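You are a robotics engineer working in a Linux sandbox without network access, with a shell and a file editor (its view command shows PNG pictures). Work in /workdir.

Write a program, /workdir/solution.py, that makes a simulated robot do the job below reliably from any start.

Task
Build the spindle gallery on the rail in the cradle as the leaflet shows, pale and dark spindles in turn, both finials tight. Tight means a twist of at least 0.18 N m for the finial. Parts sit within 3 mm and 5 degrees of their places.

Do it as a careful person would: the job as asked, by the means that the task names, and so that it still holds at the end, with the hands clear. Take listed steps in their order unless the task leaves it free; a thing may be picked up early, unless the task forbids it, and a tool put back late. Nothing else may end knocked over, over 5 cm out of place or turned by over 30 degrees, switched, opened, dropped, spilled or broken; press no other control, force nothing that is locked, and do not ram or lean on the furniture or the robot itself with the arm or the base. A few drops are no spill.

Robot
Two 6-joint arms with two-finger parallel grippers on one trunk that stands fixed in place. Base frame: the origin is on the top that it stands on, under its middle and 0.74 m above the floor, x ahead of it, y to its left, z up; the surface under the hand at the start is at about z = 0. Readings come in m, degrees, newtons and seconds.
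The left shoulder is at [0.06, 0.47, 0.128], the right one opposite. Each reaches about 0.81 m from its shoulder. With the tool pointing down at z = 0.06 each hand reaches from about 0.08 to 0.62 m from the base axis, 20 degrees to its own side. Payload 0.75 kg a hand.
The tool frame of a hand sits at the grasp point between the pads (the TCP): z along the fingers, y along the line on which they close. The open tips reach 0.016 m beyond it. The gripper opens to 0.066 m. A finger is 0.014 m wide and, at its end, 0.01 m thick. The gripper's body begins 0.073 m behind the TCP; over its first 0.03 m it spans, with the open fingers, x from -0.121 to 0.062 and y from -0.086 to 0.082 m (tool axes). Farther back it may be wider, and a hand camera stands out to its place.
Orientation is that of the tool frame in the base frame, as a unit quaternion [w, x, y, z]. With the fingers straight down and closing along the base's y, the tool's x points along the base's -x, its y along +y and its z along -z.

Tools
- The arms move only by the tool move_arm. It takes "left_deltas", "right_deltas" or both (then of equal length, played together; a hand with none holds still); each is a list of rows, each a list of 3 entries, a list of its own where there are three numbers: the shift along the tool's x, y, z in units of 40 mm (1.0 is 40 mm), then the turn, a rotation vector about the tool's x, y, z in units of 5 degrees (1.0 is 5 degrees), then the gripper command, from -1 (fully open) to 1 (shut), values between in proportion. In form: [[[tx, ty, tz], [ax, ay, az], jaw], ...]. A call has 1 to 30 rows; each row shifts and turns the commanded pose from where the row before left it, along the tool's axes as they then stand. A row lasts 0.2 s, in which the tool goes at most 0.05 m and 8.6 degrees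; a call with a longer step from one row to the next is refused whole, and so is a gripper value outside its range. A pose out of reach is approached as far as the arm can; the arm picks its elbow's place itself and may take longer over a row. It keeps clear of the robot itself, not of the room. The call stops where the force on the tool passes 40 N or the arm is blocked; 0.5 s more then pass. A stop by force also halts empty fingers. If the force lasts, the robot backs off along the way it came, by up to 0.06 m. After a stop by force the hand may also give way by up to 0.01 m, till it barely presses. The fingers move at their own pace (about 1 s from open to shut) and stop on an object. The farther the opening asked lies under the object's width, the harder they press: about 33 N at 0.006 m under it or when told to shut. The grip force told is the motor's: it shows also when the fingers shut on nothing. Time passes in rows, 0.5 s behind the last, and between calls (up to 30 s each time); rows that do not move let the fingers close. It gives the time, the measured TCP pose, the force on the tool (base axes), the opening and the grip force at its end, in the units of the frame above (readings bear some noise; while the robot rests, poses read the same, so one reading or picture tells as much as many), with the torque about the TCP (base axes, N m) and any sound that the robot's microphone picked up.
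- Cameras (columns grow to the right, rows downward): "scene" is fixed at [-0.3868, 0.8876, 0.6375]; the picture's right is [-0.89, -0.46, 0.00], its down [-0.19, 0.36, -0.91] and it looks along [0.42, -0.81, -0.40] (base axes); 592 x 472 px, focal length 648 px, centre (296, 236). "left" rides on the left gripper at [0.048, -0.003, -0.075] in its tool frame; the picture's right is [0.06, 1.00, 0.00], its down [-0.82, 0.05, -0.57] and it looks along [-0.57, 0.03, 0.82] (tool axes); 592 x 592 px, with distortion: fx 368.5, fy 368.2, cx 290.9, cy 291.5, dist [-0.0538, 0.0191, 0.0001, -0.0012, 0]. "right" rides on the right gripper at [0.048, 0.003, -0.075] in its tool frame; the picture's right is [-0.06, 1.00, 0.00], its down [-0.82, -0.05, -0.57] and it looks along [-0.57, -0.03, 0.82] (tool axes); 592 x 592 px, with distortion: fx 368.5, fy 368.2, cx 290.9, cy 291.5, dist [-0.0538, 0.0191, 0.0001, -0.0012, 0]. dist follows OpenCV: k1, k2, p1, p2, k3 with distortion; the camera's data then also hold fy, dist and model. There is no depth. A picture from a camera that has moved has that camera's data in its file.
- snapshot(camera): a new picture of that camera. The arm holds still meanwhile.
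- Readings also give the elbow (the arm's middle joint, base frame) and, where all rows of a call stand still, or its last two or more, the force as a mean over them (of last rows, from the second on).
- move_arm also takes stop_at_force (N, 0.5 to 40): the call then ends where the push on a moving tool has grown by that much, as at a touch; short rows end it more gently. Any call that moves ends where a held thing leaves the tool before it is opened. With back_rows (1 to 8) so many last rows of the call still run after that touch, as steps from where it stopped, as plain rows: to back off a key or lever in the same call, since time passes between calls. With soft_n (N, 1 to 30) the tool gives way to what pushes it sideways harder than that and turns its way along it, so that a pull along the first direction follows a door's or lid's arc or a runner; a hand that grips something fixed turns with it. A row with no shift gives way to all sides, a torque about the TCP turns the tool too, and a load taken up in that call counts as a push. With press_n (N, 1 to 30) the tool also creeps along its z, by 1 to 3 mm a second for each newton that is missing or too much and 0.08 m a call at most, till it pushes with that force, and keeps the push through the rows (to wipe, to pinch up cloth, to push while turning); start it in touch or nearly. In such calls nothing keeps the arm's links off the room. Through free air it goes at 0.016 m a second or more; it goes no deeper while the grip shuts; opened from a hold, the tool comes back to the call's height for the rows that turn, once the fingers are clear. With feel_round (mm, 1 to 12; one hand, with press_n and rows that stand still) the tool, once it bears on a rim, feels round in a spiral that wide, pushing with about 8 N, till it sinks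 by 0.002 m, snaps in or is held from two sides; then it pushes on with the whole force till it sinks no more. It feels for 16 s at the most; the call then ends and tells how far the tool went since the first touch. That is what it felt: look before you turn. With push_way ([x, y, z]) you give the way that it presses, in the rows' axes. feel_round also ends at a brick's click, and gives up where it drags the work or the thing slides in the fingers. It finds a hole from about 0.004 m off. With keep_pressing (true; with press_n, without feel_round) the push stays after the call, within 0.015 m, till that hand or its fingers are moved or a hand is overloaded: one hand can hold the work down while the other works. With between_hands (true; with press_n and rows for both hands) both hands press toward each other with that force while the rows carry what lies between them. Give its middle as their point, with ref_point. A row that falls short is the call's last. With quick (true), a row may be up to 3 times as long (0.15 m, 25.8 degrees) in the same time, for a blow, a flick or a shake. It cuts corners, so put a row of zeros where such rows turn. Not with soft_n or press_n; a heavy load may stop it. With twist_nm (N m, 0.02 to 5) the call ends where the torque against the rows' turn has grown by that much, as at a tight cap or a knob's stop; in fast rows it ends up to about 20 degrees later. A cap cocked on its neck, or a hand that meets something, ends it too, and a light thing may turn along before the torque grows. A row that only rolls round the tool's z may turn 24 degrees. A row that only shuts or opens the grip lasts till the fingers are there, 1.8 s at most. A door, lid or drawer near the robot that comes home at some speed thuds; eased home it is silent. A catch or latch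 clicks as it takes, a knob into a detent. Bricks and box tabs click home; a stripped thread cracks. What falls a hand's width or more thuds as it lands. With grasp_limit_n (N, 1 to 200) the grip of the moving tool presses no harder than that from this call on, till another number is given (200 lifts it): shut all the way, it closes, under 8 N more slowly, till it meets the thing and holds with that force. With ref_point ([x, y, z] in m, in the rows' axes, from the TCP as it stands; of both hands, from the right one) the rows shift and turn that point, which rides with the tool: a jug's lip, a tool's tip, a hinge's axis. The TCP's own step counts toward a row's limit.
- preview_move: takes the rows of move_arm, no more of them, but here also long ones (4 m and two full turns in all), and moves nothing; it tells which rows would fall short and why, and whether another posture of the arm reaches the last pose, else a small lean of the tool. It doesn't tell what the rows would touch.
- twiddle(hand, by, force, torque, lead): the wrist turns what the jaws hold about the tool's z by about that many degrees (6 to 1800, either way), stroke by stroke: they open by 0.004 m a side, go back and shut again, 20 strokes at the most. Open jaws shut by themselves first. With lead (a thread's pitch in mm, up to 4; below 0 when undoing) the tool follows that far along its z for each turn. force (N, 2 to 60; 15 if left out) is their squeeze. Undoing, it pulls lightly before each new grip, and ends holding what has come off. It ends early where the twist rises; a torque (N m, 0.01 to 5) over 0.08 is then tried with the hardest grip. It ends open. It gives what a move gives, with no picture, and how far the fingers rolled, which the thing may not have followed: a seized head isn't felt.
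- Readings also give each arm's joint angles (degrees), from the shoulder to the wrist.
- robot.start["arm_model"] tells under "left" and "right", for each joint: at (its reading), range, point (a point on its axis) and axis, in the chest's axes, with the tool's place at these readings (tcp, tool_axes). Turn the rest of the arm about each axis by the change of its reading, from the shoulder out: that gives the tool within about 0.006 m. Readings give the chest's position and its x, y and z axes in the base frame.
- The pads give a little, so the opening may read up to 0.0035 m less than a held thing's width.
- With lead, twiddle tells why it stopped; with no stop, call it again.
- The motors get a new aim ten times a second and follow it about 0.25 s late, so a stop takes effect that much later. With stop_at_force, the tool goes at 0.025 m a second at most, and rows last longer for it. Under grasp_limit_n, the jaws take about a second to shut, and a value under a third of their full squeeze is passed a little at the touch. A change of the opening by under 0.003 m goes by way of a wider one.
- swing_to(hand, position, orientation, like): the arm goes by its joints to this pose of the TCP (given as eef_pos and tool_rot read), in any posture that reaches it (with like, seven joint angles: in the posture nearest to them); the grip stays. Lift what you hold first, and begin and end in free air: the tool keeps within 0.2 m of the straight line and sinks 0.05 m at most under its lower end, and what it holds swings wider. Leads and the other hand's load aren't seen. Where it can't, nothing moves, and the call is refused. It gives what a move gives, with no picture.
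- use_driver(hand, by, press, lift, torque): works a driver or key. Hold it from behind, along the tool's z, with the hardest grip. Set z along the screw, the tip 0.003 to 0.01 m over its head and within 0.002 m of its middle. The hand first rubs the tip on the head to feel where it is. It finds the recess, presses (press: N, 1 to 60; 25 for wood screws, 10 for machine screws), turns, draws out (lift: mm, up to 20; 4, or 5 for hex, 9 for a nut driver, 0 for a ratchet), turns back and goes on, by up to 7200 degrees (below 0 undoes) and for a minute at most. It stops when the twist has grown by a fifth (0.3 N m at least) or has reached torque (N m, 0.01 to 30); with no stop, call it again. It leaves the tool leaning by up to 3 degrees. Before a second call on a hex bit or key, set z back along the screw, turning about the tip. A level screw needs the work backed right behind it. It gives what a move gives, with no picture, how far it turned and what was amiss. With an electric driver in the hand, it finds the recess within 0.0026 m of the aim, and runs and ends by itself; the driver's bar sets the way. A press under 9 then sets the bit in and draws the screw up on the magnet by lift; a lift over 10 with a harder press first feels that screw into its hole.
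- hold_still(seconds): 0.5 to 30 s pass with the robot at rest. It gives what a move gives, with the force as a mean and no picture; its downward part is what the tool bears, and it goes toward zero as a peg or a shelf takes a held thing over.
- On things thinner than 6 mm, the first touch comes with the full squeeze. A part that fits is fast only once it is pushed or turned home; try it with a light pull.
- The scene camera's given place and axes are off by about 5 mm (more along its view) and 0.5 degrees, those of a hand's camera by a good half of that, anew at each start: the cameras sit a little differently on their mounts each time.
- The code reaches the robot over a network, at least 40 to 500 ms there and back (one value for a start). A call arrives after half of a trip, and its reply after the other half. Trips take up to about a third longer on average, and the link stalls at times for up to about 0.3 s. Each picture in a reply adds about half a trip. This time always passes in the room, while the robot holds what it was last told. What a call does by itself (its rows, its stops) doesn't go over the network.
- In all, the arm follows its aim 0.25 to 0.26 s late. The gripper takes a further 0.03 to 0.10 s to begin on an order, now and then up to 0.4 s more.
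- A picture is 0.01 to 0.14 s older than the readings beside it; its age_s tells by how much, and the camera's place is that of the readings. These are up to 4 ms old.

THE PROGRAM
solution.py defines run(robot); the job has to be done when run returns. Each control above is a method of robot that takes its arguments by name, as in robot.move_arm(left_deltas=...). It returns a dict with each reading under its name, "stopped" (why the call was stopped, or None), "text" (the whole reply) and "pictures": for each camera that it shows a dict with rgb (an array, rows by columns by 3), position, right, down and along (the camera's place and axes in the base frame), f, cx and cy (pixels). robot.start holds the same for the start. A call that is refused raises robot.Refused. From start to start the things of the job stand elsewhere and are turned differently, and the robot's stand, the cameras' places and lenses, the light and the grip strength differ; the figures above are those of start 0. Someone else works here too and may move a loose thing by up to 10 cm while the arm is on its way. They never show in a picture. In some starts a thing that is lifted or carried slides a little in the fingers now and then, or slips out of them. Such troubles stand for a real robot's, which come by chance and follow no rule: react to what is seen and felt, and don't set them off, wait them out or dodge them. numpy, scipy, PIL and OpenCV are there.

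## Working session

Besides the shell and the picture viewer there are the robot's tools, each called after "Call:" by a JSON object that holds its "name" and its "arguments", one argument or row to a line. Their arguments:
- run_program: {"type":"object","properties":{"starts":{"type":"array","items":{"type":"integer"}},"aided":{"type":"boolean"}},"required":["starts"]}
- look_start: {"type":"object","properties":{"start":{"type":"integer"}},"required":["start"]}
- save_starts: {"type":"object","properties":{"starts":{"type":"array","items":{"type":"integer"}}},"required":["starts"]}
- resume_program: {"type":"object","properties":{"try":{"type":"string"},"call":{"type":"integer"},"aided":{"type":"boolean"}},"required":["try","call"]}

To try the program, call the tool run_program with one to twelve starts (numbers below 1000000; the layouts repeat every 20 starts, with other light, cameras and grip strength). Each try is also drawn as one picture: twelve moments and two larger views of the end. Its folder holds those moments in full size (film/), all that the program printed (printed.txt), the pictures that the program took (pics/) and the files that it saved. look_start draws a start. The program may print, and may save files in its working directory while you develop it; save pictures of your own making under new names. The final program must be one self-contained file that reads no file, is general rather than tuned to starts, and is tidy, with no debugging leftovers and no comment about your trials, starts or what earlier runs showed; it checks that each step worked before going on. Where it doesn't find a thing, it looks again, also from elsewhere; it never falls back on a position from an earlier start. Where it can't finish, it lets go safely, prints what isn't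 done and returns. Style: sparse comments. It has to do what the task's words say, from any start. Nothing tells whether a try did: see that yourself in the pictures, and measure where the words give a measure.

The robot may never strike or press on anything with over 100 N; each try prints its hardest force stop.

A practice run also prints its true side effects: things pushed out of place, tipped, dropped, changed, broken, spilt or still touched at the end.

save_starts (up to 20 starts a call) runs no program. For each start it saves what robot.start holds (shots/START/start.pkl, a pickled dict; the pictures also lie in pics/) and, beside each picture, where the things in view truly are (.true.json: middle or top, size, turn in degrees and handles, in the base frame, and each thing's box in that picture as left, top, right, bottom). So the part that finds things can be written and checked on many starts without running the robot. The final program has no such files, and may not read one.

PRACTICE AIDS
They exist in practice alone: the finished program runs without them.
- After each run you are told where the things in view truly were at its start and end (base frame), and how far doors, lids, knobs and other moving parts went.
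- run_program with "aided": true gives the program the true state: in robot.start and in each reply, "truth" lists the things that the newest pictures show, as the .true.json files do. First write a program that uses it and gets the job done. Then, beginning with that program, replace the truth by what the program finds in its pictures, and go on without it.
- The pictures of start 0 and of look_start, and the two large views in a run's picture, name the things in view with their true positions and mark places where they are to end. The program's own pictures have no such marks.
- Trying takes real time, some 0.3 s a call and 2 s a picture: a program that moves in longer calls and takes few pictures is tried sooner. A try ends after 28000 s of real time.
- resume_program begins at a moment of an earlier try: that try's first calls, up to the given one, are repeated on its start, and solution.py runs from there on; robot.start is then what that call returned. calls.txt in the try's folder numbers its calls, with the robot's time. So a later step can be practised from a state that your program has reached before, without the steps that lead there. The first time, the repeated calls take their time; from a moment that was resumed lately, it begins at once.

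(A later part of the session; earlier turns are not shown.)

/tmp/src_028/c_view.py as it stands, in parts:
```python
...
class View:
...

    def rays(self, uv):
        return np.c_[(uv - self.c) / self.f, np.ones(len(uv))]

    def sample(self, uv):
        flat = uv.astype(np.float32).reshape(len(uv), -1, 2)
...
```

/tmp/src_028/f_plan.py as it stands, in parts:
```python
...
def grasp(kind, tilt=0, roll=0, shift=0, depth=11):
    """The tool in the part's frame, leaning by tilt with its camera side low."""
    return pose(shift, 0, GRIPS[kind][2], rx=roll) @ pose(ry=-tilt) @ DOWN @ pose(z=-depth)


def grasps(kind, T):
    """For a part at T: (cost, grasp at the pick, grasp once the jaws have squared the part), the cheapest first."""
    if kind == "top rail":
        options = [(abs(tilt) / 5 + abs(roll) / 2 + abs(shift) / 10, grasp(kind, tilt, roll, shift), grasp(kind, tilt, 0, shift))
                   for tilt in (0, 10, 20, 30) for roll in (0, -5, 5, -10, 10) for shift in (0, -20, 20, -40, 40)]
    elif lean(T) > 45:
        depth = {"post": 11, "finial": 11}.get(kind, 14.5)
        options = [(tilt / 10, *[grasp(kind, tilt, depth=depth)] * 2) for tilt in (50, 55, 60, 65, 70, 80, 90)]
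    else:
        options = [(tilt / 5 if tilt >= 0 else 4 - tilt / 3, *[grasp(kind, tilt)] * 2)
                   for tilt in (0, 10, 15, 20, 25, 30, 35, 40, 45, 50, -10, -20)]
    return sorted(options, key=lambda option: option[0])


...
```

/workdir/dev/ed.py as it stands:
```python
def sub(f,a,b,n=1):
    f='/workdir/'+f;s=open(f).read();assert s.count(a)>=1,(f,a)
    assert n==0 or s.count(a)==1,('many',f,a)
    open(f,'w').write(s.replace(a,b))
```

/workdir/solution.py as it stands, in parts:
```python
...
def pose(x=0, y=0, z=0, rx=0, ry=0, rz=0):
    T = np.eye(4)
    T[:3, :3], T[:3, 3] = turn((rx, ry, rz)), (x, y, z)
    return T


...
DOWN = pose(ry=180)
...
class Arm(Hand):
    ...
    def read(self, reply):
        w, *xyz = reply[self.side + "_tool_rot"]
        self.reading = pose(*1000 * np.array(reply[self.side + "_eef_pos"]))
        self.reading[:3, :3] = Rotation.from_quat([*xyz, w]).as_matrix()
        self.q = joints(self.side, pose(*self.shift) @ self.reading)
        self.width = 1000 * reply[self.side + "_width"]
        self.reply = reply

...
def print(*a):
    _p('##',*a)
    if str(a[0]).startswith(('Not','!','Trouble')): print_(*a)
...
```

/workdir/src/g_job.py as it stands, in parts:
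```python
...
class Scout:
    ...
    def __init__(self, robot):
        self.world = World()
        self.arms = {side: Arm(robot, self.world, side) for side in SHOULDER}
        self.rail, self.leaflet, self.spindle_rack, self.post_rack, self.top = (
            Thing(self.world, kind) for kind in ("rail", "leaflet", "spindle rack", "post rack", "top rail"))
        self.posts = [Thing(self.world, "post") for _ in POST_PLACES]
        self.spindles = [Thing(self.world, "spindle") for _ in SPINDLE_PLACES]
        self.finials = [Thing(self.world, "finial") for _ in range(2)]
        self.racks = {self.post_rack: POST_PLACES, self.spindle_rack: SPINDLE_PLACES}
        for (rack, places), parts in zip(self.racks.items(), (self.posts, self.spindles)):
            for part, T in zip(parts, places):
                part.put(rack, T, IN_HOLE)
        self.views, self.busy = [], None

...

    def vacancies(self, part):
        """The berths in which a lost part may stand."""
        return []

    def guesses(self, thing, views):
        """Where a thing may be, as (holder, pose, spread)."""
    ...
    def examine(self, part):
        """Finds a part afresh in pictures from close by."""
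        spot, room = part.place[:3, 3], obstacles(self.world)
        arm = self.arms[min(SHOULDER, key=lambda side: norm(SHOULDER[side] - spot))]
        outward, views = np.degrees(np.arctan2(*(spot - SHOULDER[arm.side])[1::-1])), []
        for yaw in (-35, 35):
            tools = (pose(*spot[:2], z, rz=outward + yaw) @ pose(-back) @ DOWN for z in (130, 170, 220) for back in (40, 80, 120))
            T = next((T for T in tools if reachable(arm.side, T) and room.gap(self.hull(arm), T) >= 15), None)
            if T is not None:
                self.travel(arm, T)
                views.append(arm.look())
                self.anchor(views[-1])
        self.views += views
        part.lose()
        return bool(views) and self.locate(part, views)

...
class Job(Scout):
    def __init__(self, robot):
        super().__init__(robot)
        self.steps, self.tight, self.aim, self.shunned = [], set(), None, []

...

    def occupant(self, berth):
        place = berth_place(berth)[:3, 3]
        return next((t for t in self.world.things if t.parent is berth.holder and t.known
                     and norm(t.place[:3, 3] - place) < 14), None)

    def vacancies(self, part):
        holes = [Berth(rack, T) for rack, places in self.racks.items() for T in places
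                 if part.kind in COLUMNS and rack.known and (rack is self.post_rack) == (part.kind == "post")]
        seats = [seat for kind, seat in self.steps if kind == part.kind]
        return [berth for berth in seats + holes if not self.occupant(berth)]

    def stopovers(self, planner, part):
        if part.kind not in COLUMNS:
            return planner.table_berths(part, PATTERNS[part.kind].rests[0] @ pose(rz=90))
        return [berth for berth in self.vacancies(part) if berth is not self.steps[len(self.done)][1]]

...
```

Call:
{"name": "run_program", "arguments": {
  "starts": [154,155,156,157,158,159,160,166,171,174,175,178]
}}

```text
start 154: the program ran to its end; ended at 955 s after 603 calls; force stops 0; side effects: none; picture: runs/029_start154/film.png
truly, at the start (base frame, m): top rail middle [0.212, 0.305, 0.008], turned 85.0 degrees; pale spindle middle [0.055, 0.21, 0.047], turned -98.0 degrees; dark spindle middle [0.046, 0.139, 0.047], turned -98.0 degrees; pale spindle middle [0.05, 0.175, 0.047], turned -98.0 degrees; dark spindle middle [0.041, 0.103, 0.047], turned -98.0 degrees; pale spindle middle [0.101, 0.131, 0.047], turned -98.0 degrees; dark spindle middle [0.111, 0.203, 0.047], turned -98.0 degrees; pale spindle middle [0.106, 0.167, 0.047], turned -98.0 degrees; corner post middle [0.173, -0.298, 0.054], turned -93.0 degrees; corner post middle [0.17, -0.368, 0.054], turned -93.0 degrees; finial middle [0.031, -0.331, 0.018], turned 98.0 degrees; finial middle [0.367, -0.249, 0.018], turned -62.0 degrees; post rack middle [0.171, -0.333, 0.01], turned -93.0 degrees; leaflet middle [0.456, 0.006, 0.133], turned -92.0 degrees; guide disc middle [0.26, -0.768, 0.006], turned -90.0 degrees; spindle rack middle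 [0.076, 0.153, 0.01], turned -98.0 degrees
truly, at the end (base frame, m): top rail middle [0.19, -0.038, 0.091], turned 90.0 degrees; pale spindle middle [0.19, -0.128, 0.055], turned -105.0 degrees; dark spindle middle [0.19, -0.038, 0.055], turned -120.0 degrees; pale spindle middle [0.19, -0.068, 0.055], turned -90.0 degrees; dark spindle middle [0.19, 0.022, 0.055], turned 136.0 degrees; pale spindle middle [0.19, 0.052, 0.055], turned -147.0 degrees; dark spindle middle [0.19, -0.098, 0.055], turned -102.0 degrees; pale spindle middle [0.19, -0.008, 0.055], turned -76.0 degrees; corner post middle [0.19, 0.091, 0.062], turned -92.0 degrees; corner post middle [0.19, -0.166, 0.062], turned 178.0 degrees; finial middle [0.19, 0.091, 0.117], turned 59.0 degrees; finial middle [0.19, -0.166, 0.117], turned 104.0 degrees; post rack middle [0.168, -0.336, 0.01], turned -91.0 degrees; guide disc middle [0.26, -0.768, 0.006], turned -90.0 degrees
! shifted 15 post held 0.77 [ 0.1  0.1 -0.   0.1 -2.7  0.2]
! shifted 40 pale held 0.68 [-0.6  0.9 -0.2  0.1  0.9  0. ]
! shifted 51 pale held 0.72 [ 0.4 -0.9 -1.  -1.5  2.  -0. ]
! shifted 62 pale held 0.72 [ 2.2  0.6 -1.2  1.  -1.5  0. ]
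real 1594 cpu 185 looks 188

start 155: the program ran to its end; ended at 904 s after 601 calls; force stops 0; side effects: none; picture: runs/029_start155/film.png
truly, at the start (base frame, m): top rail middle [0.129, -0.033, 0.008], turned -85.0 degrees; pale spindle middle [0.063, 0.29, 0.047], turned -56.0 degrees; dark spindle middle [0.103, 0.23, 0.047], turned -56.0 degrees; pale spindle middle [0.083, 0.26, 0.047], turned -56.0 degrees; dark spindle middle [0.123, 0.2, 0.047], turned -56.0 degrees; pale spindle middle [0.15, 0.261, 0.047], turned -56.0 degrees; dark spindle middle [0.109, 0.321, 0.047], turned -56.0 degrees; pale spindle middle [0.129, 0.291, 0.047], turned -56.0 degrees; corner post middle [0.19, -0.282, 0.054], turned -79.0 degrees; corner post middle [0.203, -0.351, 0.054], turned -79.0 degrees; finial middle [0.362, -0.04, 0.018], turned 172.0 degrees; finial middle [0.004, -0.304, 0.018], turned 172.0 degrees; bottom rail middle [0.24, -0.038, 0.018], turned -90.0 degrees; leaflet middle [0.506, 0.074, 0.133], turned -91.0 degrees; spindle rack middle [0.116, 0.261, 0.01], turned -56.0 degrees; post rack middle [0.197, -0.317, 0.01], turned -79.0 degrees
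truly, at the end (base frame, m): top rail middle [0.24, -0.037, 0.091], turned -90.0 degrees; pale spindle middle [0.24, -0.127, 0.055], turned -60.0 degrees; dark spindle middle [0.24, -0.097, 0.055], turned -75.0 degrees; pale spindle middle [0.24, -0.067, 0.055], turned -89.0 degrees; dark spindle middle [0.24, 0.022, 0.055], turned -76.0 degrees; pale spindle middle [0.24, 0.053, 0.055], turned -90.0 degrees; dark spindle middle [0.24, -0.037, 0.055], turned -76.0 degrees; pale spindle middle [0.24, -0.007, 0.055], turned -75.0 degrees; corner post middle [0.24, -0.165, 0.062], turned -2.0 degrees; corner post middle [0.24, 0.09, 0.062], turned -2.0 degrees; finial middle [0.24, 0.09, 0.117], turned 144.0 degrees; finial middle [0.24, -0.165, 0.117], turned 128.0 degrees; post rack middle [0.196, -0.318, 0.01], turned -79.0 degrees; spindle rack middle [0.115, 0.266, 0.01], turned -57.0 degrees; guide disc middle [0.31, -0.768, 0.006], turned -90.0 degrees
! shifted 67 pale held 0.78 [ 0.4  0.   0.2  0.1 -1.   0. ]
real 1563 cpu 187 looks 201

start 156: the program ran to its end; ended at 1028 s after 516 calls; force stops 0; side effects: none; picture: runs/029_start156/film.png
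truly, at the start (base frame, m): top rail middle [0.337, -0.048, 0.008], turned -99.0 degrees; pale spindle middle [0.123, 0.237, 0.047], turned -56.0 degrees; dark spindle middle [0.163, 0.177, 0.047], turned -56.0 degrees; pale spindle middle [0.143, 0.207, 0.047], turned -56.0 degrees; dark spindle middle [0.183, 0.148, 0.047], turned -56.0 degrees; pale spindle middle [0.21, 0.209, 0.047], turned -56.0 degrees; dark spindle middle [0.17, 0.268, 0.047], turned -56.0 degrees; pale spindle middle [0.19, 0.238, 0.047], turned -56.0 degrees; corner post middle [0.192, -0.375, 0.054], turned -91.0 degrees; corner post middle [0.191, -0.445, 0.054], turned -91.0 degrees; finial middle [0.121, -0.109, 0.018], turned 131.0 degrees; finial middle [0.134, -0.308, 0.018], turned 36.0 degrees; leaflet middle [0.499, -0.151, 0.133], turned -92.0 degrees; bottom rail middle [0.24, -0.088, 0.018], turned -90.0 degrees; spindle rack middle [0.177, 0.208, 0.01], turned -56.0 degrees; post rack middle [0.191, -0.41, 0.01], turned -91.0 degrees
truly, at the end (base frame, m): top rail middle [0.24, -0.088, 0.091], turned -90.0 degrees; pale spindle middle [0.24, -0.178, 0.055], turned -89.0 degrees; dark spindle middle [0.24, -0.088, 0.055], turned -78.0 degrees; pale spindle middle [0.24, -0.118, 0.055], turned -89.0 degrees; dark spindle middle [0.24, -0.148, 0.055], turned -58.0 degrees; pale spindle middle [0.24, 0.002, 0.055], turned -88.0 degrees; dark spindle middle [0.24, -0.028, 0.055], turned -89.0 degrees; pale spindle middle [0.24, -0.058, 0.055], turned -48.0 degrees; corner post middle [0.24, 0.04, 0.062], turned -2.0 degrees; corner post middle [0.24, -0.216, 0.062], turned -2.0 degrees; finial middle [0.24, 0.04, 0.117], turned 83.0 degrees; finial middle [0.241,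 -0.216, 0.117], turned 18.0 degrees; post rack middle [0.19, -0.411, 0.01], turned -91.0 degrees; spindle rack middle [0.178, 0.211, 0.01], turned -56.0 degrees; leaflet middle [0.499, -0.151, 0.133], turned -92.0 degrees; guide disc middle [0.31, -0.818, 0.006], turned -90.0 degrees
! shifted 58 pale held 0.6 [-0.8 -0.6  0.9 -1.9  1.6  0. ]
! shifted 106 dark held 0.78 [-1.6  0.2  2.5  0.1 -1.4 -0. ]
real 1516 cpu 170 looks 181

start 157: the program ran to its end; ended at 910 s after 489 calls; force stops 0; side effects: none; picture: runs/029_start157/film.png
truly, at the start (base frame, m): top rail middle [0.4, 0.01, 0.008], turned -85.0 degrees; pale spindle middle [0.331, 0.389, 0.047], turned -89.0 degrees; dark spindle middle [0.333, 0.317, 0.047], turned -89.0 degrees; pale spindle middle [0.332, 0.353, 0.047], turned -89.0 degrees; dark spindle middle [0.333, 0.281, 0.047], turned -89.0 degrees; pale spindle middle [0.389, 0.318, 0.047], turned -89.0 degrees; dark spindle middle [0.387, 0.39, 0.047], turned -89.0 degrees; pale spindle middle [0.388, 0.354, 0.047], turned -89.0 degrees; corner post middle [0.39, -0.207, 0.054], turned -94.0 degrees; corner post middle [0.385, -0.277, 0.054], turned -94.0 degrees; finial middle [0.2, -0.025, 0.018], turned 28.0 degrees; finial middle [0.136, -0.26, 0.018], turned -79.0 degrees; bottom rail middle [0.29, 0.012, 0.018], turned -90.0 degrees; spindle rack middle [0.36, 0.335, 0.01], turned -89.0 degrees; leaflet middle [0.549, -0.065, 0.133], turned -87.0 degrees; post rack middle [0.388, -0.242, 0.01], turned -94.0 degrees
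truly, at the end (base frame, m): top rail middle [0.291, 0.012, 0.091], turned -90.0 degrees; pale spindle middle [0.29, -0.078, 0.055], turned -104.0 degrees; dark spindle middle [0.29, 0.073, 0.055], turned -150.0 degrees; pale spindle middle [0.29, 0.043, 0.055], turned -60.0 degrees; dark spindle middle [0.29, 0.013, 0.055], turned -90.0 degrees; pale spindle middle [0.29, -0.017, 0.055], turned -75.0 degrees; dark spindle middle [0.29, -0.047, 0.055], turned -165.0 degrees; pale spindle middle [0.29, 0.103, 0.055], turned -90.0 degrees; corner post middle [0.29, 0.14, 0.062], turned -2.0 degrees; corner post middle [0.291, -0.115, 0.062], turned -2.0 degrees; finial middle [0.29, 0.14, 0.117], turned 86.0 degrees; finial middle [0.291, -0.115, 0.117], turned -77.0 degrees; spindle rack middle [0.358, 0.335, 0.01], turned -88.0 degrees; post rack middle [0.387, -0.242, 0.01], turned -94.0 degrees; guide disc middle [0.36, -0.718, 0.006], turned -90.0 degrees
! shifted 21 post held 0.9 [ 0.8  0.   0.1 -0.2  2.6 -0.1]
! shifted 25 post  0.96 [ 0.5 -0.  -0.3  0.1  1.6  0. ]
! shifted 167 finial  0.8 [-0.2  0.7 -0.8  0.5  0.1  0. ]
! shifted 169 finial  0.8 [-0.2  0.5 -0.4  0.5  0.1 -0. ]
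real 1532 cpu 192 looks 178

start 158: the program ran to its end; ended at 1038 s after 580 calls; force stops 0; side effects: none; picture: runs/029_start158/film.png
truly, at the start (base frame, m): top rail middle [0.398, -0.043, 0.008], turned -87.0 degrees; pale spindle middle [0.143, 0.306, 0.047], turned -86.0 degrees; dark spindle middle [0.149, 0.234, 0.047], turned -86.0 degrees; pale spindle middle [0.146, 0.27, 0.047], turned -86.0 degrees; dark spindle middle [0.151, 0.198, 0.047], turned -86.0 degrees; pale spindle middle [0.205, 0.238, 0.047], turned -86.0 degrees; dark spindle middle [0.199, 0.31, 0.047], turned -86.0 degrees; pale spindle middle [0.202, 0.274, 0.047], turned -86.0 degrees; corner post middle [0.215, -0.314, 0.054], turned -82.0 degrees; corner post middle [0.225, -0.384, 0.054], turned -82.0 degrees; finial middle [0.345, -0.217, 0.018], turned 117.0 degrees; finial middle [0.435, -0.31, 0.018], turned 54.0 degrees; bottom rail middle [0.29, -0.038, 0.018], turned -90.0 degrees; spindle rack middle [0.175, 0.254, 0.01], turned -86.0 degrees; leaflet middle [0.543, 0.032, 0.133], turned -94.0 degrees; post rack middle [0.22, -0.349, 0.01], turned -82.0 degrees
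truly, at the end (base frame, m): top rail middle [0.291, -0.038, 0.091], turned -90.0 degrees; pale spindle middle [0.29, -0.127, 0.055], turned -76.0 degrees; dark spindle middle [0.29, 0.023, 0.055], turned -105.0 degrees; pale spindle middle [0.29, -0.067, 0.055], turned -75.0 degrees; dark spindle middle [0.29, -0.037, 0.055], turned -90.0 degrees; pale spindle middle [0.29, 0.053, 0.055], turned -150.0 degrees; dark spindle middle [0.29, -0.097, 0.055], turned -134.0 degrees; pale spindle middle [0.29, -0.007, 0.055], turned -135.0 degrees; corner post middle [0.29, -0.165, 0.062], turned -2.0 degrees; corner post middle [0.29, 0.091, 0.062], turned -2.0 degrees; finial middle [0.291, -0.165, 0.117], turned -173.0 degrees; finial middle [0.29, 0.091, 0.117], turned 66.0 degrees; post rack middle [0.219, -0.351, 0.01], turned -82.0 degrees; spindle rack middle [0.173, 0.256, 0.01], turned -84.0 degrees; guide disc middle [0.36, -0.768, 0.006], turned -90.0 degrees
! shifted 70 pale  0.83 [ 0.2  0.1 -0.1 -0.4 -1.8 -0. ]
Trouble: the top rail is not where it was
! shifted 187 finial  0.73 [-0.1  0.5 -0.3  0.4  0.1 -0. ]
! shifted 196 finial  0.79 [-0.1  0.4 -0.7  0.4  0.1 -0. ]
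real 1621 cpu 182 looks 199

start 159: the program ran to its end; ended at 1076 s after 520 calls; force stops 0; side effects: none; picture: runs/029_start159/film.png
truly, at the start (base frame, m): top rail middle [0.426, 0.015, 0.008], turned -94.0 degrees; pale spindle middle [0.401, 0.374, 0.047], turned -94.0 degrees; dark spindle middle [0.396, 0.302, 0.047], turned -94.0 degrees; pale spindle middle [0.398, 0.338, 0.047], turned -94.0 degrees; dark spindle middle [0.393, 0.266, 0.047], turned -94.0 degrees; pale spindle middle [0.452, 0.298, 0.047], turned -94.0 degrees; dark spindle middle [0.457, 0.37, 0.047], turned -94.0 degrees; pale spindle middle [0.454, 0.334, 0.047], turned -94.0 degrees; corner post middle [0.331, -0.281, 0.054], turned -95.0 degrees; corner post middle [0.325, -0.351, 0.054], turned -95.0 degrees; finial middle [0.215, -0.114, 0.018], turned 122.0 degrees; finial middle [0.272, -0.145, 0.018], turned 3.0 degrees; spindle rack middle [0.425, 0.318, 0.01], turned -94.0 degrees; bottom rail middle [0.34, 0.012, 0.018], turned -90.0 degrees; leaflet middle [0.587, 0.0, 0.133], turned -86.0 degrees; post rack middle [0.328, -0.316, 0.01], turned -95.0 degrees
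truly, at the end (base frame, m): top rail middle [0.34, 0.012, 0.091], turned -90.0 degrees; pale spindle middle [0.34, -0.078, 0.055], turned -102.0 degrees; dark spindle middle [0.34, 0.072, 0.055], turned -149.0 degrees; pale spindle middle [0.34, -0.018, 0.055], turned -73.0 degrees; dark spindle middle [0.34, 0.012, 0.055], turned -89.0 degrees; pale spindle middle [0.34, 0.102, 0.055], turned -169.0 degrees; dark spindle middle [0.34, -0.048, 0.055], turned -168.0 degrees; pale spindle middle [0.34, 0.042, 0.055], turned -59.0 degrees; corner post middle [0.34, 0.14, 0.062], turned 88.0 degrees; corner post middle [0.341, -0.116, 0.062], turned -2.0 degrees; finial middle [0.34, 0.14, 0.117], turned 49.0 degrees; finial middle [0.341, -0.116, 0.117], turned 82.0 degrees; post rack middle [0.328, -0.317, 0.01], turned -95.0 degrees; spindle rack middle [0.422, 0.321, 0.01], turned -92.0 degrees; guide disc middle [0.41, -0.718, 0.006], turned -90.0 degrees; pressure plate middle [0.31, -0.818, 0.005], turned -90.0 degrees
! shifted 21 post  0.99 [ 0.3 -0.  -0.3  0.2  1.8  0. ]
! shifted 31 post held 0.89 [-0.1  0.  -1.7  0.2  0.5  0.1]
! shifted 85 dark held 0.75 [-1.   0.3 -4.   0.  -4.3 -0. ]
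! shifted 168 finial held 0.96 [-0.1  0.  -4.2 -0.4 -0.3 -0. ]
! shifted 173 finial  0.8 [-0.3  1.  -0.7  0.5  0.2 -0. ]
! shifted 189 finial  0.77 [-0.4  0.4 -0.3  0.4  0.1  0. ]
real 1597 cpu 176 looks 190

start 160: the program ran to its end; ended at 896 s after 513 calls; force stops 0; side effects: none; picture: runs/029_start160/film.png
truly, at the start (base frame, m): top rail middle [0.324, -0.176, 0.008], turned -102.0 degrees; pale spindle middle [0.158, 0.212, 0.047], turned -65.0 degrees; dark spindle middle [0.188, 0.147, 0.047], turned -65.0 degrees; pale spindle middle [0.173, 0.18, 0.047], turned -65.0 degrees; dark spindle middle [0.203, 0.114, 0.047], turned -65.0 degrees; pale spindle middle [0.239, 0.17, 0.047], turned -65.0 degrees; dark spindle middle [0.209, 0.236, 0.047], turned -65.0 degrees; pale spindle middle [0.224, 0.203, 0.047], turned -65.0 degrees; corner post middle [0.218, -0.329, 0.054], turned -125.0 degrees; corner post middle [0.177, -0.386, 0.054], turned -125.0 degrees; finial middle [0.057, -0.258, 0.018], turned 67.0 degrees; finial middle [0.124, -0.104, 0.018], turned -138.0 degrees; leaflet middle [0.512, -0.12, 0.133], turned -90.0 degrees; bottom rail middle [0.24, -0.088, 0.018], turned -90.0 degrees; spindle rack middle [0.206, 0.175, 0.01], turned -65.0 degrees; post rack middle [0.197, -0.357, 0.01], turned -125.0 degrees
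truly, at the end (base frame, m): top rail middle [0.24, -0.087, 0.091], turned -90.0 degrees; pale spindle middle [0.24, -0.177, 0.055], turned -123.0 degrees; dark spindle middle [0.24, -0.087, 0.055], turned -90.0 degrees; pale spindle middle [0.24, -0.117, 0.055], turned -104.0 degrees; dark spindle middle [0.24, -0.148, 0.055], turned -58.0 degrees; pale spindle middle [0.24, 0.003, 0.055], turned -89.0 degrees; dark spindle middle [0.24, -0.028, 0.055], turned -104.0 degrees; pale spindle middle [0.24, -0.057, 0.055], turned -90.0 degrees; corner post middle [0.24, 0.041, 0.062], turned -92.0 degrees; corner post middle [0.24, -0.216, 0.062], turned -92.0 degrees; finial middle [0.241, -0.216, 0.117], turned 44.0 degrees; finial middle [0.24, 0.041, 0.117], turned 179.0 degrees; post rack middle [0.196, -0.359, 0.01], turned -126.0 degrees; spindle rack middle [0.206, 0.177, 0.01], turned -66.0 degrees; leaflet middle [0.512, -0.12, 0.133], turned -90.0 degrees
! shifted 48 pale held 0.69 [-0.7  0.8  0.3  1.6 -0.1 -0. ]
real 1499 cpu 177 looks 185

start 166: the program ran to its end; ended at 929 s after 632 calls; force stops 0; side effects: none; picture: runs/029_start166/film.png
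truly, at the start (base frame, m): top rail middle [0.292, -0.083, 0.008], turned -106.0 degrees; pale spindle middle [0.06, 0.341, 0.047], turned -98.0 degrees; dark spindle middle [0.05, 0.269, 0.047], turned -98.0 degrees; pale spindle middle [0.055, 0.305, 0.047], turned -98.0 degrees; dark spindle middle [0.045, 0.234, 0.047], turned -98.0 degrees; pale spindle middle [0.105, 0.262, 0.047], turned -98.0 degrees; dark spindle middle [0.115, 0.333, 0.047], turned -98.0 degrees; pale spindle middle [0.11, 0.297, 0.047], turned -98.0 degrees; corner post middle [0.181, -0.276, 0.054], turned -85.0 degrees; finial middle [0.02, -0.287, 0.018], turned 35.0 degrees; finial middle [0.284, -0.465, 0.018], turned 27.0 degrees; leaflet middle [0.462, -0.062, 0.133], turned -89.0 degrees; bottom rail middle [0.19, -0.038, 0.018], turned -90.0 degrees; post rack middle [0.184, -0.311, 0.01], turned -85.0 degrees; spindle rack middle [0.08, 0.283, 0.01], turned -98.0 degrees
truly, at the end (base frame, m): top rail middle [0.19, -0.037, 0.091], turned -90.0 degrees; pale spindle middle [0.19, 0.053, 0.055], turned -104.0 degrees; dark spindle middle [0.19, -0.097, 0.055], turned -118.0 degrees; pale spindle middle [0.19, -0.067, 0.055], turned -75.0 degrees; dark spindle middle [0.19, 0.023, 0.055], turned -90.0 degrees; pale spindle middle [0.19, -0.127, 0.055], turned -88.0 degrees; dark spindle middle [0.19, -0.037, 0.055], turned -124.0 degrees; pale spindle middle [0.19, -0.007, 0.055], turned -70.0 degrees; corner post middle [0.19, 0.091, 0.062], turned -92.0 degrees; corner post middle [0.19, -0.165, 0.062], turned -2.0 degrees; finial middle [0.19, -0.165, 0.117], turned -14.0 degrees; finial middle [0.19, 0.091, 0.117], turned 100.0 degrees; post rack middle [0.183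, -0.311, 0.01], turned -85.0 degrees; spindle rack middle [0.08, 0.284, 0.01], turned -98.0 degrees; guide disc middle [0.26, -0.768, 0.006], turned -90.0 degrees
! shifted 72 pale held 0.73 [ 0.6  0.1  0.1  0.1 -1.6 -0. ]
! shifted 78 pale held 0.72 [-6.  -1.   0.6  1.1 -0.2 -0. ]
! shifted 79 pale held 0.66 [ 0.7  0.  11.  -0.1 -2.6  0. ]
! shifted 80 pale held 0.82 [ 1.1  0.3 -5.1  0.1 -0.7  0. ]
Trouble: the finial is not where it was
real 1588 cpu 193 looks 199

start 171: the program ran to its end; ended at 993 s after 519 calls; force stops 0; side effects: none; picture: runs/029_start171/film.png
truly, at the start (base frame, m): top rail middle [0.298, -0.012, 0.008], turned -95.0 degrees; pale spindle middle [0.048, 0.228, 0.047], turned -94.0 degrees; dark spindle middle [0.043, 0.156, 0.047], turned -94.0 degrees; pale spindle middle [0.045, 0.192, 0.047], turned -94.0 degrees; dark spindle middle [0.04, 0.12, 0.047], turned -94.0 degrees; pale spindle middle [0.099, 0.153, 0.047], turned -94.0 degrees; dark spindle middle [0.104, 0.224, 0.047], turned -94.0 degrees; pale spindle middle [0.101, 0.189, 0.047], turned -94.0 degrees; corner post middle [0.212, -0.324, 0.054], turned -119.0 degrees; corner post middle [0.178, -0.385, 0.054], turned -119.0 degrees; finial middle [0.329, -0.338, 0.018], turned -167.0 degrees; finial middle [0.002, -0.321, 0.018], turned -34.0 degrees; leaflet middle [0.442, -0.054, 0.133], turned -92.0 degrees; bottom rail middle [0.19, -0.088, 0.018], turned -90.0 degrees; post rack middle [0.195, -0.354, 0.01], turned -119.0 degrees; spindle rack middle [0.072, 0.172, 0.01], turned -94.0 degrees
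truly, at the end (base frame, m): top rail middle [0.19, -0.087, 0.091], turned -90.0 degrees; pale spindle middle [0.19, -0.118, 0.055], turned -88.0 degrees; dark spindle middle [0.19, -0.088, 0.055], turned -90.0 degrees; pale spindle middle [0.19, -0.058, 0.055], turned -89.0 degrees; dark spindle middle [0.19, -0.028, 0.055], turned -165.0 degrees; pale spindle middle [0.19, -0.178, 0.055], turned 90.0 degrees; dark spindle middle [0.19, -0.148, 0.055], turned -134.0 degrees; pale spindle middle [0.19, 0.002, 0.055], turned -90.0 degrees; corner post middle [0.19, 0.04, 0.062], turned -92.0 degrees; corner post middle [0.19, -0.216, 0.062], turned -92.0 degrees; finial middle [0.19, -0.216, 0.117], turned 156.0 degrees; finial middle [0.19, 0.04, 0.117], turned -84.0 degrees; post rack middle [0.194, -0.355, 0.01], turned -120.0 degrees
! retry finial -4 [[1.0, 0.0, 8.1]]
real 1536 cpu 183 looks 185

start 174: the program ran to its end; ended at 1053 s after 652 calls; force stops 0; side effects: none; picture: runs/029_start174/film.png
truly, at the start (base frame, m): top rail middle [0.212, 0.306, 0.008], turned 85.0 degrees; pale spindle middle [0.055, 0.21, 0.047], turned -98.0 degrees; dark spindle middle [0.045, 0.139, 0.047], turned -98.0 degrees; pale spindle middle [0.05, 0.175, 0.047], turned -98.0 degrees; dark spindle middle [0.041, 0.103, 0.047], turned -98.0 degrees; pale spindle middle [0.101, 0.131, 0.047], turned -98.0 degrees; dark spindle middle [0.111, 0.203, 0.047], turned -98.0 degrees; pale spindle middle [0.106, 0.167, 0.047], turned -98.0 degrees; corner post middle [0.173, -0.298, 0.054], turned -93.0 degrees; corner post middle [0.17, -0.368, 0.054], turned -93.0 degrees; finial middle [0.031, -0.331, 0.018], turned 98.0 degrees;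 finial middle [0.367, -0.249, 0.018], turned -62.0 degrees; leaflet middle [0.456, 0.006, 0.133], turned -92.0 degrees; bottom rail middle [0.19, -0.038, 0.018], turned -90.0 degrees; spindle rack middle [0.076, 0.153, 0.01], turned -98.0 degrees; post rack middle [0.172, -0.333, 0.01], turned -93.0 degrees
truly, at the end (base frame, m): top rail middle [0.19, -0.038, 0.091], turned 90.0 degrees; pale spindle middle [0.19, -0.127, 0.055], turned -106.0 degrees; dark spindle middle [0.19, -0.038, 0.055], turned -120.0 degrees; pale spindle middle [0.19, -0.067, 0.055], turned -89.0 degrees; dark spindle middle [0.19, 0.023, 0.055], turned 135.0 degrees; pale spindle middle [0.19, 0.053, 0.055], turned -149.0 degrees; dark spindle middle [0.19, -0.098, 0.055], turned -103.0 degrees; pale spindle middle [0.19, -0.007, 0.055], turned -75.0 degrees; corner post middle [0.19, 0.091, 0.062], turned -92.0 degrees; corner post middle [0.19, -0.165, 0.062], turned -92.0 degrees; finial middle [0.19, -0.165, 0.117], turned 42.0 degrees; finial middle [0.19, 0.091, 0.117], turned -172.0 degrees; post rack middle [0.169, -0.335, 0.01], turned -91.0 degrees; guide disc middle [0.26, -0.768, 0.006], turned -90.0 degrees
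! shifted 15 post held 0.88 [-0.3  0.2 -0.1  0.6  2.9  0.3]
! shifted 43 pale held 0.62 [-1.7 -1.1  0.4 -2.3  1.  -0. ]
! shifted 49 pale held 0.74 [-0.1 -0.   0.3  0.3  4.3 -0. ]
! retry pale -4 [[7.7, 2.9, 9.4]]
! shifted 70 pale  0.77 [ 0.2 -0.1  0.6  0.3 -2.1 -0. ]
! shifted 81 pale held 0.69 [ 0.5  0.1  0.3  0.2 -1.5  0. ]
! retry top rail 19 [[1.4, -0.9, 15.3], [1.2, -1.1, 26.0]]
! retry top rail 19 [[1.9, 1.8, 25.3], [1.9, 2.9, 26.0]]
Trouble: the finial is not where it was
real 1729 cpu 232 looks 236

start 175: the program ran to its end; ended at 1041 s after 709 calls; force stops 0; side effects: none; picture: runs/029_start175/film.png
truly, at the start (base frame, m): top rail middle [0.129, -0.033, 0.008], turned -85.0 degrees; pale spindle middle [0.063, 0.29, 0.047], turned -56.0 degrees; dark spindle middle [0.103, 0.23, 0.047], turned -56.0 degrees; pale spindle middle [0.083, 0.26, 0.047], turned -56.0 degrees; dark spindle middle [0.109, 0.321, 0.047], turned -56.0 degrees; pale spindle middle [0.129, 0.291, 0.047], turned -56.0 degrees; corner post middle [0.19, -0.282, 0.054], turned -79.0 degrees; corner post middle [0.204, -0.351, 0.054], turned -79.0 degrees; finial middle [0.362, -0.04, 0.018], turned 172.0 degrees; finial middle [0.004, -0.304, 0.018], turned 172.0 degrees; bottom rail middle [0.24, -0.038, 0.018], turned -90.0 degrees; leaflet middle [0.506, 0.074, 0.133], turned -91.0 degrees; spindle rack middle [0.116, 0.261, 0.01], turned -56.0 degrees; post rack middle [0.197, -0.317, 0.01], turned -79.0 degrees
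truly, at the end (base frame, m): top rail middle [0.24, -0.037, 0.091], turned -90.0 degrees; pale spindle middle [0.24, -0.128, 0.055], turned -57.0 degrees; dark spindle middle [0.24, -0.098, 0.055], turned -78.0 degrees; pale spindle middle [0.24, -0.067, 0.055], turned -90.0 degrees; dark spindle middle [0.24, 0.022, 0.055], turned -77.0 degrees; pale spindle middle [0.24, 0.053, 0.055], turned -85.0 degrees; dark spindle middle [0.24, -0.037, 0.055], turned -77.0 degrees; pale spindle middle [0.24, -0.008, 0.055], turned -79.0 degrees; corner post middle [0.241, -0.166, 0.062], turned -2.0 degrees; corner post middle [0.24, 0.091, 0.062], turned -2.0 degrees; finial middle [0.24, 0.091, 0.117], turned 133.0 degrees; finial middle [0.241, -0.166, 0.117], turned 128.0 degrees; post rack middle [0.197, -0.32, 0.01], turned -79.0 degrees; spindle rack middle [0.115, 0.267, 0.01], turned -56.0 degrees; guide disc middle [0.31, -0.768, 0.006], turned -90.0 degrees
! shifted 22 post held 0.87 [-0.2  0.1 -2.7  0.2  1.2  0.4]
Trouble: the top rail is not where it was
! retry top rail 19 [[4.5, -0.5, 27.4], [4.5, -1.7, 27.2]]
! shifted 153 top rail held 0.99 [-0.3 -0.1 -2.4  0.   4.  -0.1]
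! retry top rail 19 [[0.8, 0.5, 27.2], [0.3, -0.2, 11.4]]
! retry top rail 19 [[5.6, -2.6, 27.1], [5.6, -4.4, 27.4]]
! retry top rail 19 [[-1.7, -1.1, 26.9], [-1.7, -2.4, 27.5]]
real 1757 cpu 223 looks 248

start 178: the program ran to its end; ended at 794 s after 531 calls; force stops 0; side effects: none; picture: runs/029_start178/film.png
truly, at the start (base frame, m): top rail middle [0.398, -0.043, 0.008], turned -87.0 degrees; pale spindle middle [0.143, 0.306, 0.047], turned -86.0 degrees; dark spindle middle [0.149, 0.234, 0.047], turned -86.0 degrees; pale spindle middle [0.146, 0.27, 0.047], turned -86.0 degrees; dark spindle middle [0.151, 0.198, 0.047], turned -86.0 degrees; pale spindle middle [0.205, 0.238, 0.047], turned -86.0 degrees; dark spindle middle [0.199, 0.31, 0.047], turned -86.0 degrees; pale spindle middle [0.202, 0.274, 0.047], turned -86.0 degrees; corner post middle [0.215, -0.314, 0.054], turned -82.0 degrees; corner post middle [0.225, -0.384, 0.054], turned -82.0 degrees; finial middle [0.345, -0.217, 0.018], turned 117.0 degrees; finial middle [0.435, -0.31, 0.018], turned 54.0 degrees; bottom rail middle [0.29, -0.038, 0.018], turned -90.0 degrees; leaflet middle [0.543, 0.032, 0.133], turned -94.0 degrees; spindle rack middle [0.175, 0.254, 0.01], turned -86.0 degrees; post rack middle [0.22, -0.349, 0.01], turned -82.0 degrees
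truly, at the end (base frame, m): top rail middle [0.29, -0.037, 0.091], turned -90.0 degrees; pale spindle middle [0.29, -0.127, 0.055], turned -78.0 degrees; dark spindle middle [0.29, 0.023, 0.055], turned -104.0 degrees; pale spindle middle [0.29, -0.067, 0.055], turned -86.0 degrees; dark spindle middle [0.29, -0.037, 0.055], turned -89.0 degrees; pale spindle middle [0.29, 0.053, 0.055], turned -149.0 degrees; dark spindle middle [0.29, -0.097, 0.055], turned -122.0 degrees; pale spindle middle [0.29, -0.007, 0.055], turned -59.0 degrees; corner post middle [0.29, -0.165, 0.062], turned -2.0 degrees; corner post middle [0.29, 0.091, 0.062], turned -2.0 degrees; finial middle [0.291, -0.166, 0.117], turned -171.0 degrees; finial middle [0.29, 0.091, 0.117], turned 72.0 degrees; post rack middle [0.219, -0.351, 0.01], turned -82.0 degrees; spindle rack middle [0.174, 0.255, 0.01], turned -85.0 degrees; guide disc middle [0.36, -0.768, 0.006], turned -90.0 degrees
! shifted 112 top rail held 0.89 [ 0.2 -0.  -2.9  0.  -0.  -0.1]
! shifted 169 finial  0.76 [-0.   0.5 -0.3  0.4  0.1 -0. ]
! shifted 173 finial  0.76 [-0.2  0.7 -0.4  0.4  0.2  0. ]
! shifted 177 finial  0.76 [-0.1  0.5 -0.   0.4  0.1  0. ]
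real 1388 cpu 158 looks 180
```

```bash
cd /workdir; cp -r src /tmp/src_029; cat /tmp/mix.txt | cut -c1-330; awk '/^## top rail/{n++} n==2' runs/029_start175/dbg.txt | grep "sight\|send\|pushed\|^## top\|press" | head -90 | cut -c1-120 | sed 's/^ *//; s/{.stop_at_force.: 14}/G/'
```

```text
## top rail right 22.3 lean 30 [ 0.  0. 91.]
send r 21  -> [ 67.4 -59.3 146.5] F [0.8, 0.6, 3.3] w 65.9 
send r 1  -> [ 67.3 -59.2 144.2] F [-1.0, -2.0, 0.4] w 41.7 
send r 8  -> [ 68.9 -57.6  56.2] F [0.0, 1.3, 3.3] w 41.7 
send r 2  -> [ 67.5 -56.8  31.2] F [0.2, 0.8, 2.6] w 41.7 
send r 1  -> [ 67.  -56.4  21.8] F [-0.5, 0.5, 2.2] w 41.7 
send r 1 {'grasp_limit_n': 200} -> [ 68.1 -56.7  21. ] F [0.0, -1.6, 4.5] w 22.8 
send r 3  -> [ 69.  -58.3  38.2] F [-0.3, -0.3, -5.3] w 22.8 
send r 3  -> [ 70.  -59.   76.2] F [-0.3, -1.2, -4.7] w 22.8 
send r 12  -> [237.1 -87.  150.7] F [-4.1, -4.5, -1.7] w 22.8 
##   sight [[-3.3, 0.6, 47.7], [-3.3, 0.8, 46.1]]
send r 3  -> [204.4 -82.9 152.7] F [3.5, 5.6, -1.0] w 22.8 
##   sight [[-1.0, 33.5, 47.3], [-1.0, 32.6, 47.8]]
send r 6  -> [272.3 -84.6 146.4] F [-3.2, -4.0, -1.4] w 22.8 
##   sight [[-1.7, -33.8, 43.6], [-1.7, -34.6, 41.4]]
send r 5  -> [238.5 -80.6 144.4] F [3.7, 5.5, -1.0] w 22.8 
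##   sight [[2.5, -0.2, 40.0], [2.5, -0.7, 40.8]]
send r 2  -> [238.7 -82.4 134.3] F [-0.6, -0.3, 2.4] w 22.8 
##   sight [[0.5, -0.6, 30.7], [0.5, 0.3, 29.7]]
send r 10 G -> [239.1 -79.2 130.8] F [0.2, 0.3, 11.6] w 22.8 
##   sight [[4.5, -0.5, 27.4], [4.5, -1.7, 27.2]]
##   pushed [[4.5, -0.5, 27.4], [4.5, -1.7, 27.2]]
send r 3  -> [238.4 -79.5 150.2] F [-0.3, 0.4, -4.8] w 22.8 
##   sight [[3.6, -0.5, 47.1], [3.6, -0.4, 46.1]]
send r 3  -> [202.2 -83.7 152.3] F [3.1, 5.7, -1.1] w 22.8 
##   sight [[-0.4, 36.7, 47.7], [-0.4, 35.3, 48.6]]
send r 6  -> [272.1 -83.7 146.1] F [-3.5, -4.2, -1.9] w 22.8 
##   sight [[-0.3, -34.0, 43.2], [-0.3, -33.7, 41.0]]
send r 5  -> [241.  -82.1 142.7] F [4.3, 5.7, -0.1] w 22.8 
##   sight [[1.4, -3.2, 38.5], [1.4, -2.0, 40.0]]
send r 1  -> [239.1 -81.2 131.3] F [-0.7, -1.2, 0.7] w 22.8 
##   sight [[1.8, -0.5, 27.9], [1.8, -2.1, 25.9]]
send r 1  -> [237.3 -80.6 135. ] F [1.8, 5.6, -0.5] w 22.8 
##   sight [[2.3, 0.2, 31.0], [2.3, 2.0, 32.7]]
send r 1  -> [238.  -82.5 136.1] F [4.0, 5.2, -1.1] w 22.8 
##   sight [[0.7, 0.1, 32.0], [0.7, 0.4, 32.9]]
send r 11 G -> [237.9 -82.1 125.3] F [1.8, 1.6, 7.9] w 22.8 
##   sight [[0.8, 0.5, 27.2], [0.3, -0.2, 11.4]]
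##   pushed [[0.8, 0.5, 27.2], [0.3, -0.2, 11.4]]
send r 4  -> [236.3 -85.3 151.1] F [2.5, 4.3, -2.1] w 22.8 
##   sight [[-1.7, 1.5, 48.5], [-1.7, 2.6, 47.8]]
send r 3  -> [203.5 -84.7 152. ] F [4.3, 5.6, -0.3] w 22.8 
##   sight [[-1.1, 34.7, 48.6], [-1.1, 35.3, 48.7]]
send r 6  -> [271.3 -85.3 144.8] F [-3.5, -3.8, -1.3] w 22.8 
##   sight [[-1.7, -32.8, 42.5], [-1.7, -33.9, 40.6]]
send r 5  -> [238.3 -81.6 140.9] F [3.0, 5.1, -1.1] w 22.8 
##   sight [[2.1, 0.0, 37.6], [2.1, -0.3, 39.0]]
send r 1  -> [236.4 -81.  133.9] F [0.7, 0.2, 2.3] w 22.8 
##   sight [[2.6, 1.9, 30.6], [2.6, 1.0, 30.3]]
send r 1  -> [236.6 -81.  132. ] F [-3.3, -3.7, -1.0] w 22.8 
##   sight [[2.5, 0.6, 29.6], [2.5, 1.1, 29.0]]
send r 1  -> [238.5 -82.1 135.7] F [0.9, 0.1, -3.8] w 22.8 
##   sight [[1.4, 0.1, 32.8], [1.4, -1.0, 32.6]]
send r 1  -> [240.4 -80.4 134.1] F [-0.6, -3.3, 1.3] w 22.8 
##   sight [[3.5, -1.8, 30.3], [3.4, -3.5, 31.4]]
send r 10 G -> [241.5 -78.4 129.8] F [0.7, 0.7, 13.5] w 22.8 
##   sight [[5.6, -2.6, 27.1], [5.6, -4.4, 27.4]]
##   pushed [[5.6, -2.6, 27.1], [5.6, -4.4, 27.4]]
send r 3  -> [241.6 -79.9 149.9] F [-0.8, 0.0, -3.9] w 22.8 
##   sight [[4.1, -3.5, 46.9], [4.1, -3.2, 48.5]]
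send r 4  -> [204.9 -84.3 150.5] F [3.1, 5.5, -0.1] w 22.8 
##   sight [[-0.4, 33.7, 46.8], [-0.4, 34.3, 47.9]]
send r 6  -> [272.2 -84.7 143.9] F [-4.8, -4.2, -1.0] w 22.8 
##   sight [[-1.1, -34.1, 42.0], [-1.1, -34.2, 40.9]]
send r 5  -> [238.3 -83.4 143.3] F [3.4, 5.9, -1.1] w 22.8 
##   sight [[0.4, -0.5, 40.2], [0.4, -0.0, 41.4]]
send r 2  -> [238.8 -84.8 134.3] F [-0.1, 0.8, 2.5] w 22.8 
##   sight [[-1.0, -0.6, 31.4], [-1.0, -1.7, 30.9]]
send r 1  -> [238.4 -84.3 132. ] F [-0.9, 0.1, 1.8] w 22.8 
##   sight [[-0.7, 0.2, 29.6], [-0.7, -0.7, 29.3]]
send r 9 G -> [239.6 -82.1 129.3] F [0.8, 0.1, 11.6] w 22.8 
##   sight [[-1.7, -1.1, 26.9], [-1.7, -2.4, 27.5]]
##   pushed [[-1.7, -1.1, 26.9], [-1.7, -2.4, 27.5]]
send r 3  -> [239.7 -82.9 149.1] F [0.0, 1.4, -3.9] w 22.8 
##   sight [[-1.9, -1.5, 47.4], [-1.9, -2.2, 46.4]]
send r 3  -> [203.8 -82.9 150.6] F [2.9, 5.2, 0.2] w 22.8 
##   sight [[-1.3, 34.8, 47.7], [-1.3, 34.6, 48.9]]
send r 6  -> [271.6 -82.  144.7] F [-3.7, -3.1, -1.7] w 22.8 
##   sight [[0.0, -33.2, 43.4], [0.0, -32.8, 41.0]]
send r 5  -> [237.5 -80.6 141.5] F [4.8, 5.6, -1.7] w 22.8 
##   sight [[2.1, 0.4, 39.0], [2.1, 0.7, 39.0]]
send r 1  -> [236.8 -81.2 131.6] F [0.3, -0.4, 1.8] w 22.8 
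##   sight [[1.5, 1.7, 29.0], [1.5, 0.4, 28.8]]
send r 1  -> [235.5 -82.7 132.1] F [1.2, 1.3, -3.1] w 22.8 
##   sight [[-0.1, 2.6, 30.6], [-0.1, 3.3, 29.8]]
send r 1  -> [237.4 -82.  134.2] F [-1.4, -1.6, 0.2] w 22.8 
##   sight [[1.2, 0.5, 31.4], [1.2, 0.2, 32.4]]
send r 1  -> [236.6 -82.3 132.5] F [-2.8, -2.8, -1.4] w 22.8 
##   sight [[0.7, 1.2, 30.4], [0.7, 2.1, 29.5]]
send r 9 G -> [237.7 -82.9 120. ] F [0.9, -0.1, 1.6] w 22.8 
```

```bash
cd /workdir; for i in $(seq 56); do grep -q "^n " /tmp/mix.txt && break; sleep 10; done; cat /tmp/mix.txt | cut -c1-330; pgrep -fa mix.py; python - <<'EOF'
import ast,re,collections
src=open('/workdir/solution.py').read().split('# ---- debug')[0]
t=ast.parse(src)
names=collections.Counter(re.findall(r'[A-Za-z_]\w*',src))
for n in ast.walk(t):
    if isinstance(n,(ast.FunctionDef,ast.ClassDef)) and names[n.name]<2: print('unused def',n.name)
    if isinstance(n,ast.Name) and isinstance(n.ctx,ast.Store) and names[n.id]<2: print('unused var',n.id,n.lineno)
    if isinstance(n,ast.Attribute) and isinstance(n.ctx,ast.Store) and names[n.attr]<2: print('unused attr',n.attr,n.lineno)
    if isinstance(n,ast.FunctionDef):
        used={m.id for m in ast.walk(n) if isinstance(m,ast.Name) and isinstance(m.ctx,ast.Load)}
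        for a in n.args.args:
            if a.arg not in used and a.arg!='self': print('unused arg',n.name,a.arg)
        for m in ast.walk(n):
            if isinstance(m,ast.Name) and isinstance(m.ctx,ast.Store) and m.id not in used and m.id!='_': print('unused local',n.name,m.id)
print([ (i+1,len(l)) for i,l in enumerate(src.split('\n')) if len(l)>124])
EOF
```

```text
unused def run
unused def rays
unused arg vacancies part
[(911, 129), (1137, 130)]
```

```bash
cd /workdir; cat > /tmp/p7.py <<'EOF'
exec(open('/workdir/dev/ed.py').read())
sub('src/c_view.py','''    def rays(self, uv):
        return np.c_[(uv - self.c) / self.f, np.ones(len(uv))]

''','')
f='/workdir/src/g_job.py';s=open(f).read()
a=s.index('    def occupant(self');b=s.index('    def stopovers(self')
block=s[a:b];s=s[:a]+s[b:]
stub='''    def vacancies(self, part):
        """The berths in which a lost part may stand."""
        return []

'''
assert stub in s
s=s.replace(stub,block.replace('    def vacancies(self, part):\n','    def vacancies(self, part):\n        """The empty seats and holes that suit a part."""\n'))
open(f,'w').write(s)
sub('src/g_job.py','self.views, self.busy = [], None','self.steps, self.views, self.busy = [], [], None')
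sub('src/g_job.py','self.steps, self.tight, self.aim, self.shunned = [], set(), None, []','self.tight, self.aim, self.shunned = set(), None, []')
sub('src/f_plan.py','''        options = [(abs(tilt) / 5 + abs(roll) / 2 + abs(shift) / 10, grasp(kind, tilt, roll, shift), grasp(kind, tilt, 0, shift))
''','''        options = [(tilt / 5 + abs(roll) / 2 + abs(shift) / 10, grasp(kind, tilt, roll, shift), grasp(kind, tilt, 0, shift))
''')
sub('src/g_job.py','''            tools = (pose(*spot[:2], z, rz=outward + yaw) @ pose(-back) @ DOWN for z in (130, 170, 220) for back in (40, 80, 120))
''','''            tools = (pose(*spot[:2], z, rz=outward + yaw) @ pose(-back) @ DOWN
                     for z in (130, 170, 220) for back in (40, 80, 120))
''')
EOF
python /tmp/p7.py; grep -n "rays" src/*.py dev/dbg.py; sh b.sh; grep -c "examine\|xxx" solution.py; grep -l "14. *\] " runs/02[89]_*/dbg.txt | head -3; grep "^locate finial" runs/02[89]_*/dbg.txt | grep -v " 18\. *\]" | cut -c1-120; grep "^locate finial" runs/028_start1[57]2/dbg.txt; grep "guess finial \[ *46" runs/028_start1[57]2/dbg.txt | cut -c1-120 | head -30
```

```text
1660 solution.py
2
runs/028_start145/dbg.txt
runs/028_start172/dbg.txt
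runs/029_start155/dbg.txt:locate finial False
runs/029_start155/dbg.txt:locate finial False
runs/029_start155/dbg.txt:locate finial False
runs/029_start155/dbg.txt:locate finial False
runs/029_start155/dbg.txt:locate finial False
runs/029_start155/dbg.txt:locate finial False
runs/029_start155/dbg.txt:locate finial False
runs/029_start166/dbg.txt:locate finial False
runs/029_start166/dbg.txt:locate finial False
runs/029_start166/dbg.txt:locate finial False
runs/029_start166/dbg.txt:locate finial False
runs/029_start166/dbg.txt:locate finial False
runs/029_start166/dbg.txt:locate finial False
runs/029_start166/dbg.txt:locate finial False
runs/029_start166/dbg.txt:locate finial False
runs/029_start166/dbg.txt:locate finial False
runs/029_start171/dbg.txt:locate finial False
runs/029_start171/dbg.txt:locate finial False
runs/029_start171/dbg.txt:locate finial False
runs/029_start171/dbg.txt:locate finial False
runs/029_start171/dbg.txt:locate finial False
runs/029_start171/dbg.txt:locate finial False
runs/029_start171/dbg.txt:locate finial False
runs/029_start175/dbg.txt:locate finial False
runs/029_start175/dbg.txt:locate finial False
runs/029_start175/dbg.txt:locate finial False
runs/029_start175/dbg.txt:locate finial False
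runs/029_start175/dbg.txt:locate finial False
runs/029_start175/dbg.txt:locate finial False
runs/029_start175/dbg.txt:locate finial False
runs/028_start152/dbg.txt:locate finial True [ 324.3 -445.5   18. ] -7.2
runs/028_start152/dbg.txt:locate finial True [ 465.5 -291.    18. ] -3.6
runs/028_start172/dbg.txt:locate finial True [ 324.9 -443.6   18. ] 7.3
runs/028_start172/dbg.txt:locate finial True [ 465.5 -288.5   18. ] 0.5
runs/028_start152/dbg.txt:##   guess finial [ 466. -291.   18.    0.   -0.   -4.] [0.  0.9]
runs/028_start172/dbg.txt:##   guess finial [ 465. -289.   18.    0.   -0.    0.] [0.   0.93]
```

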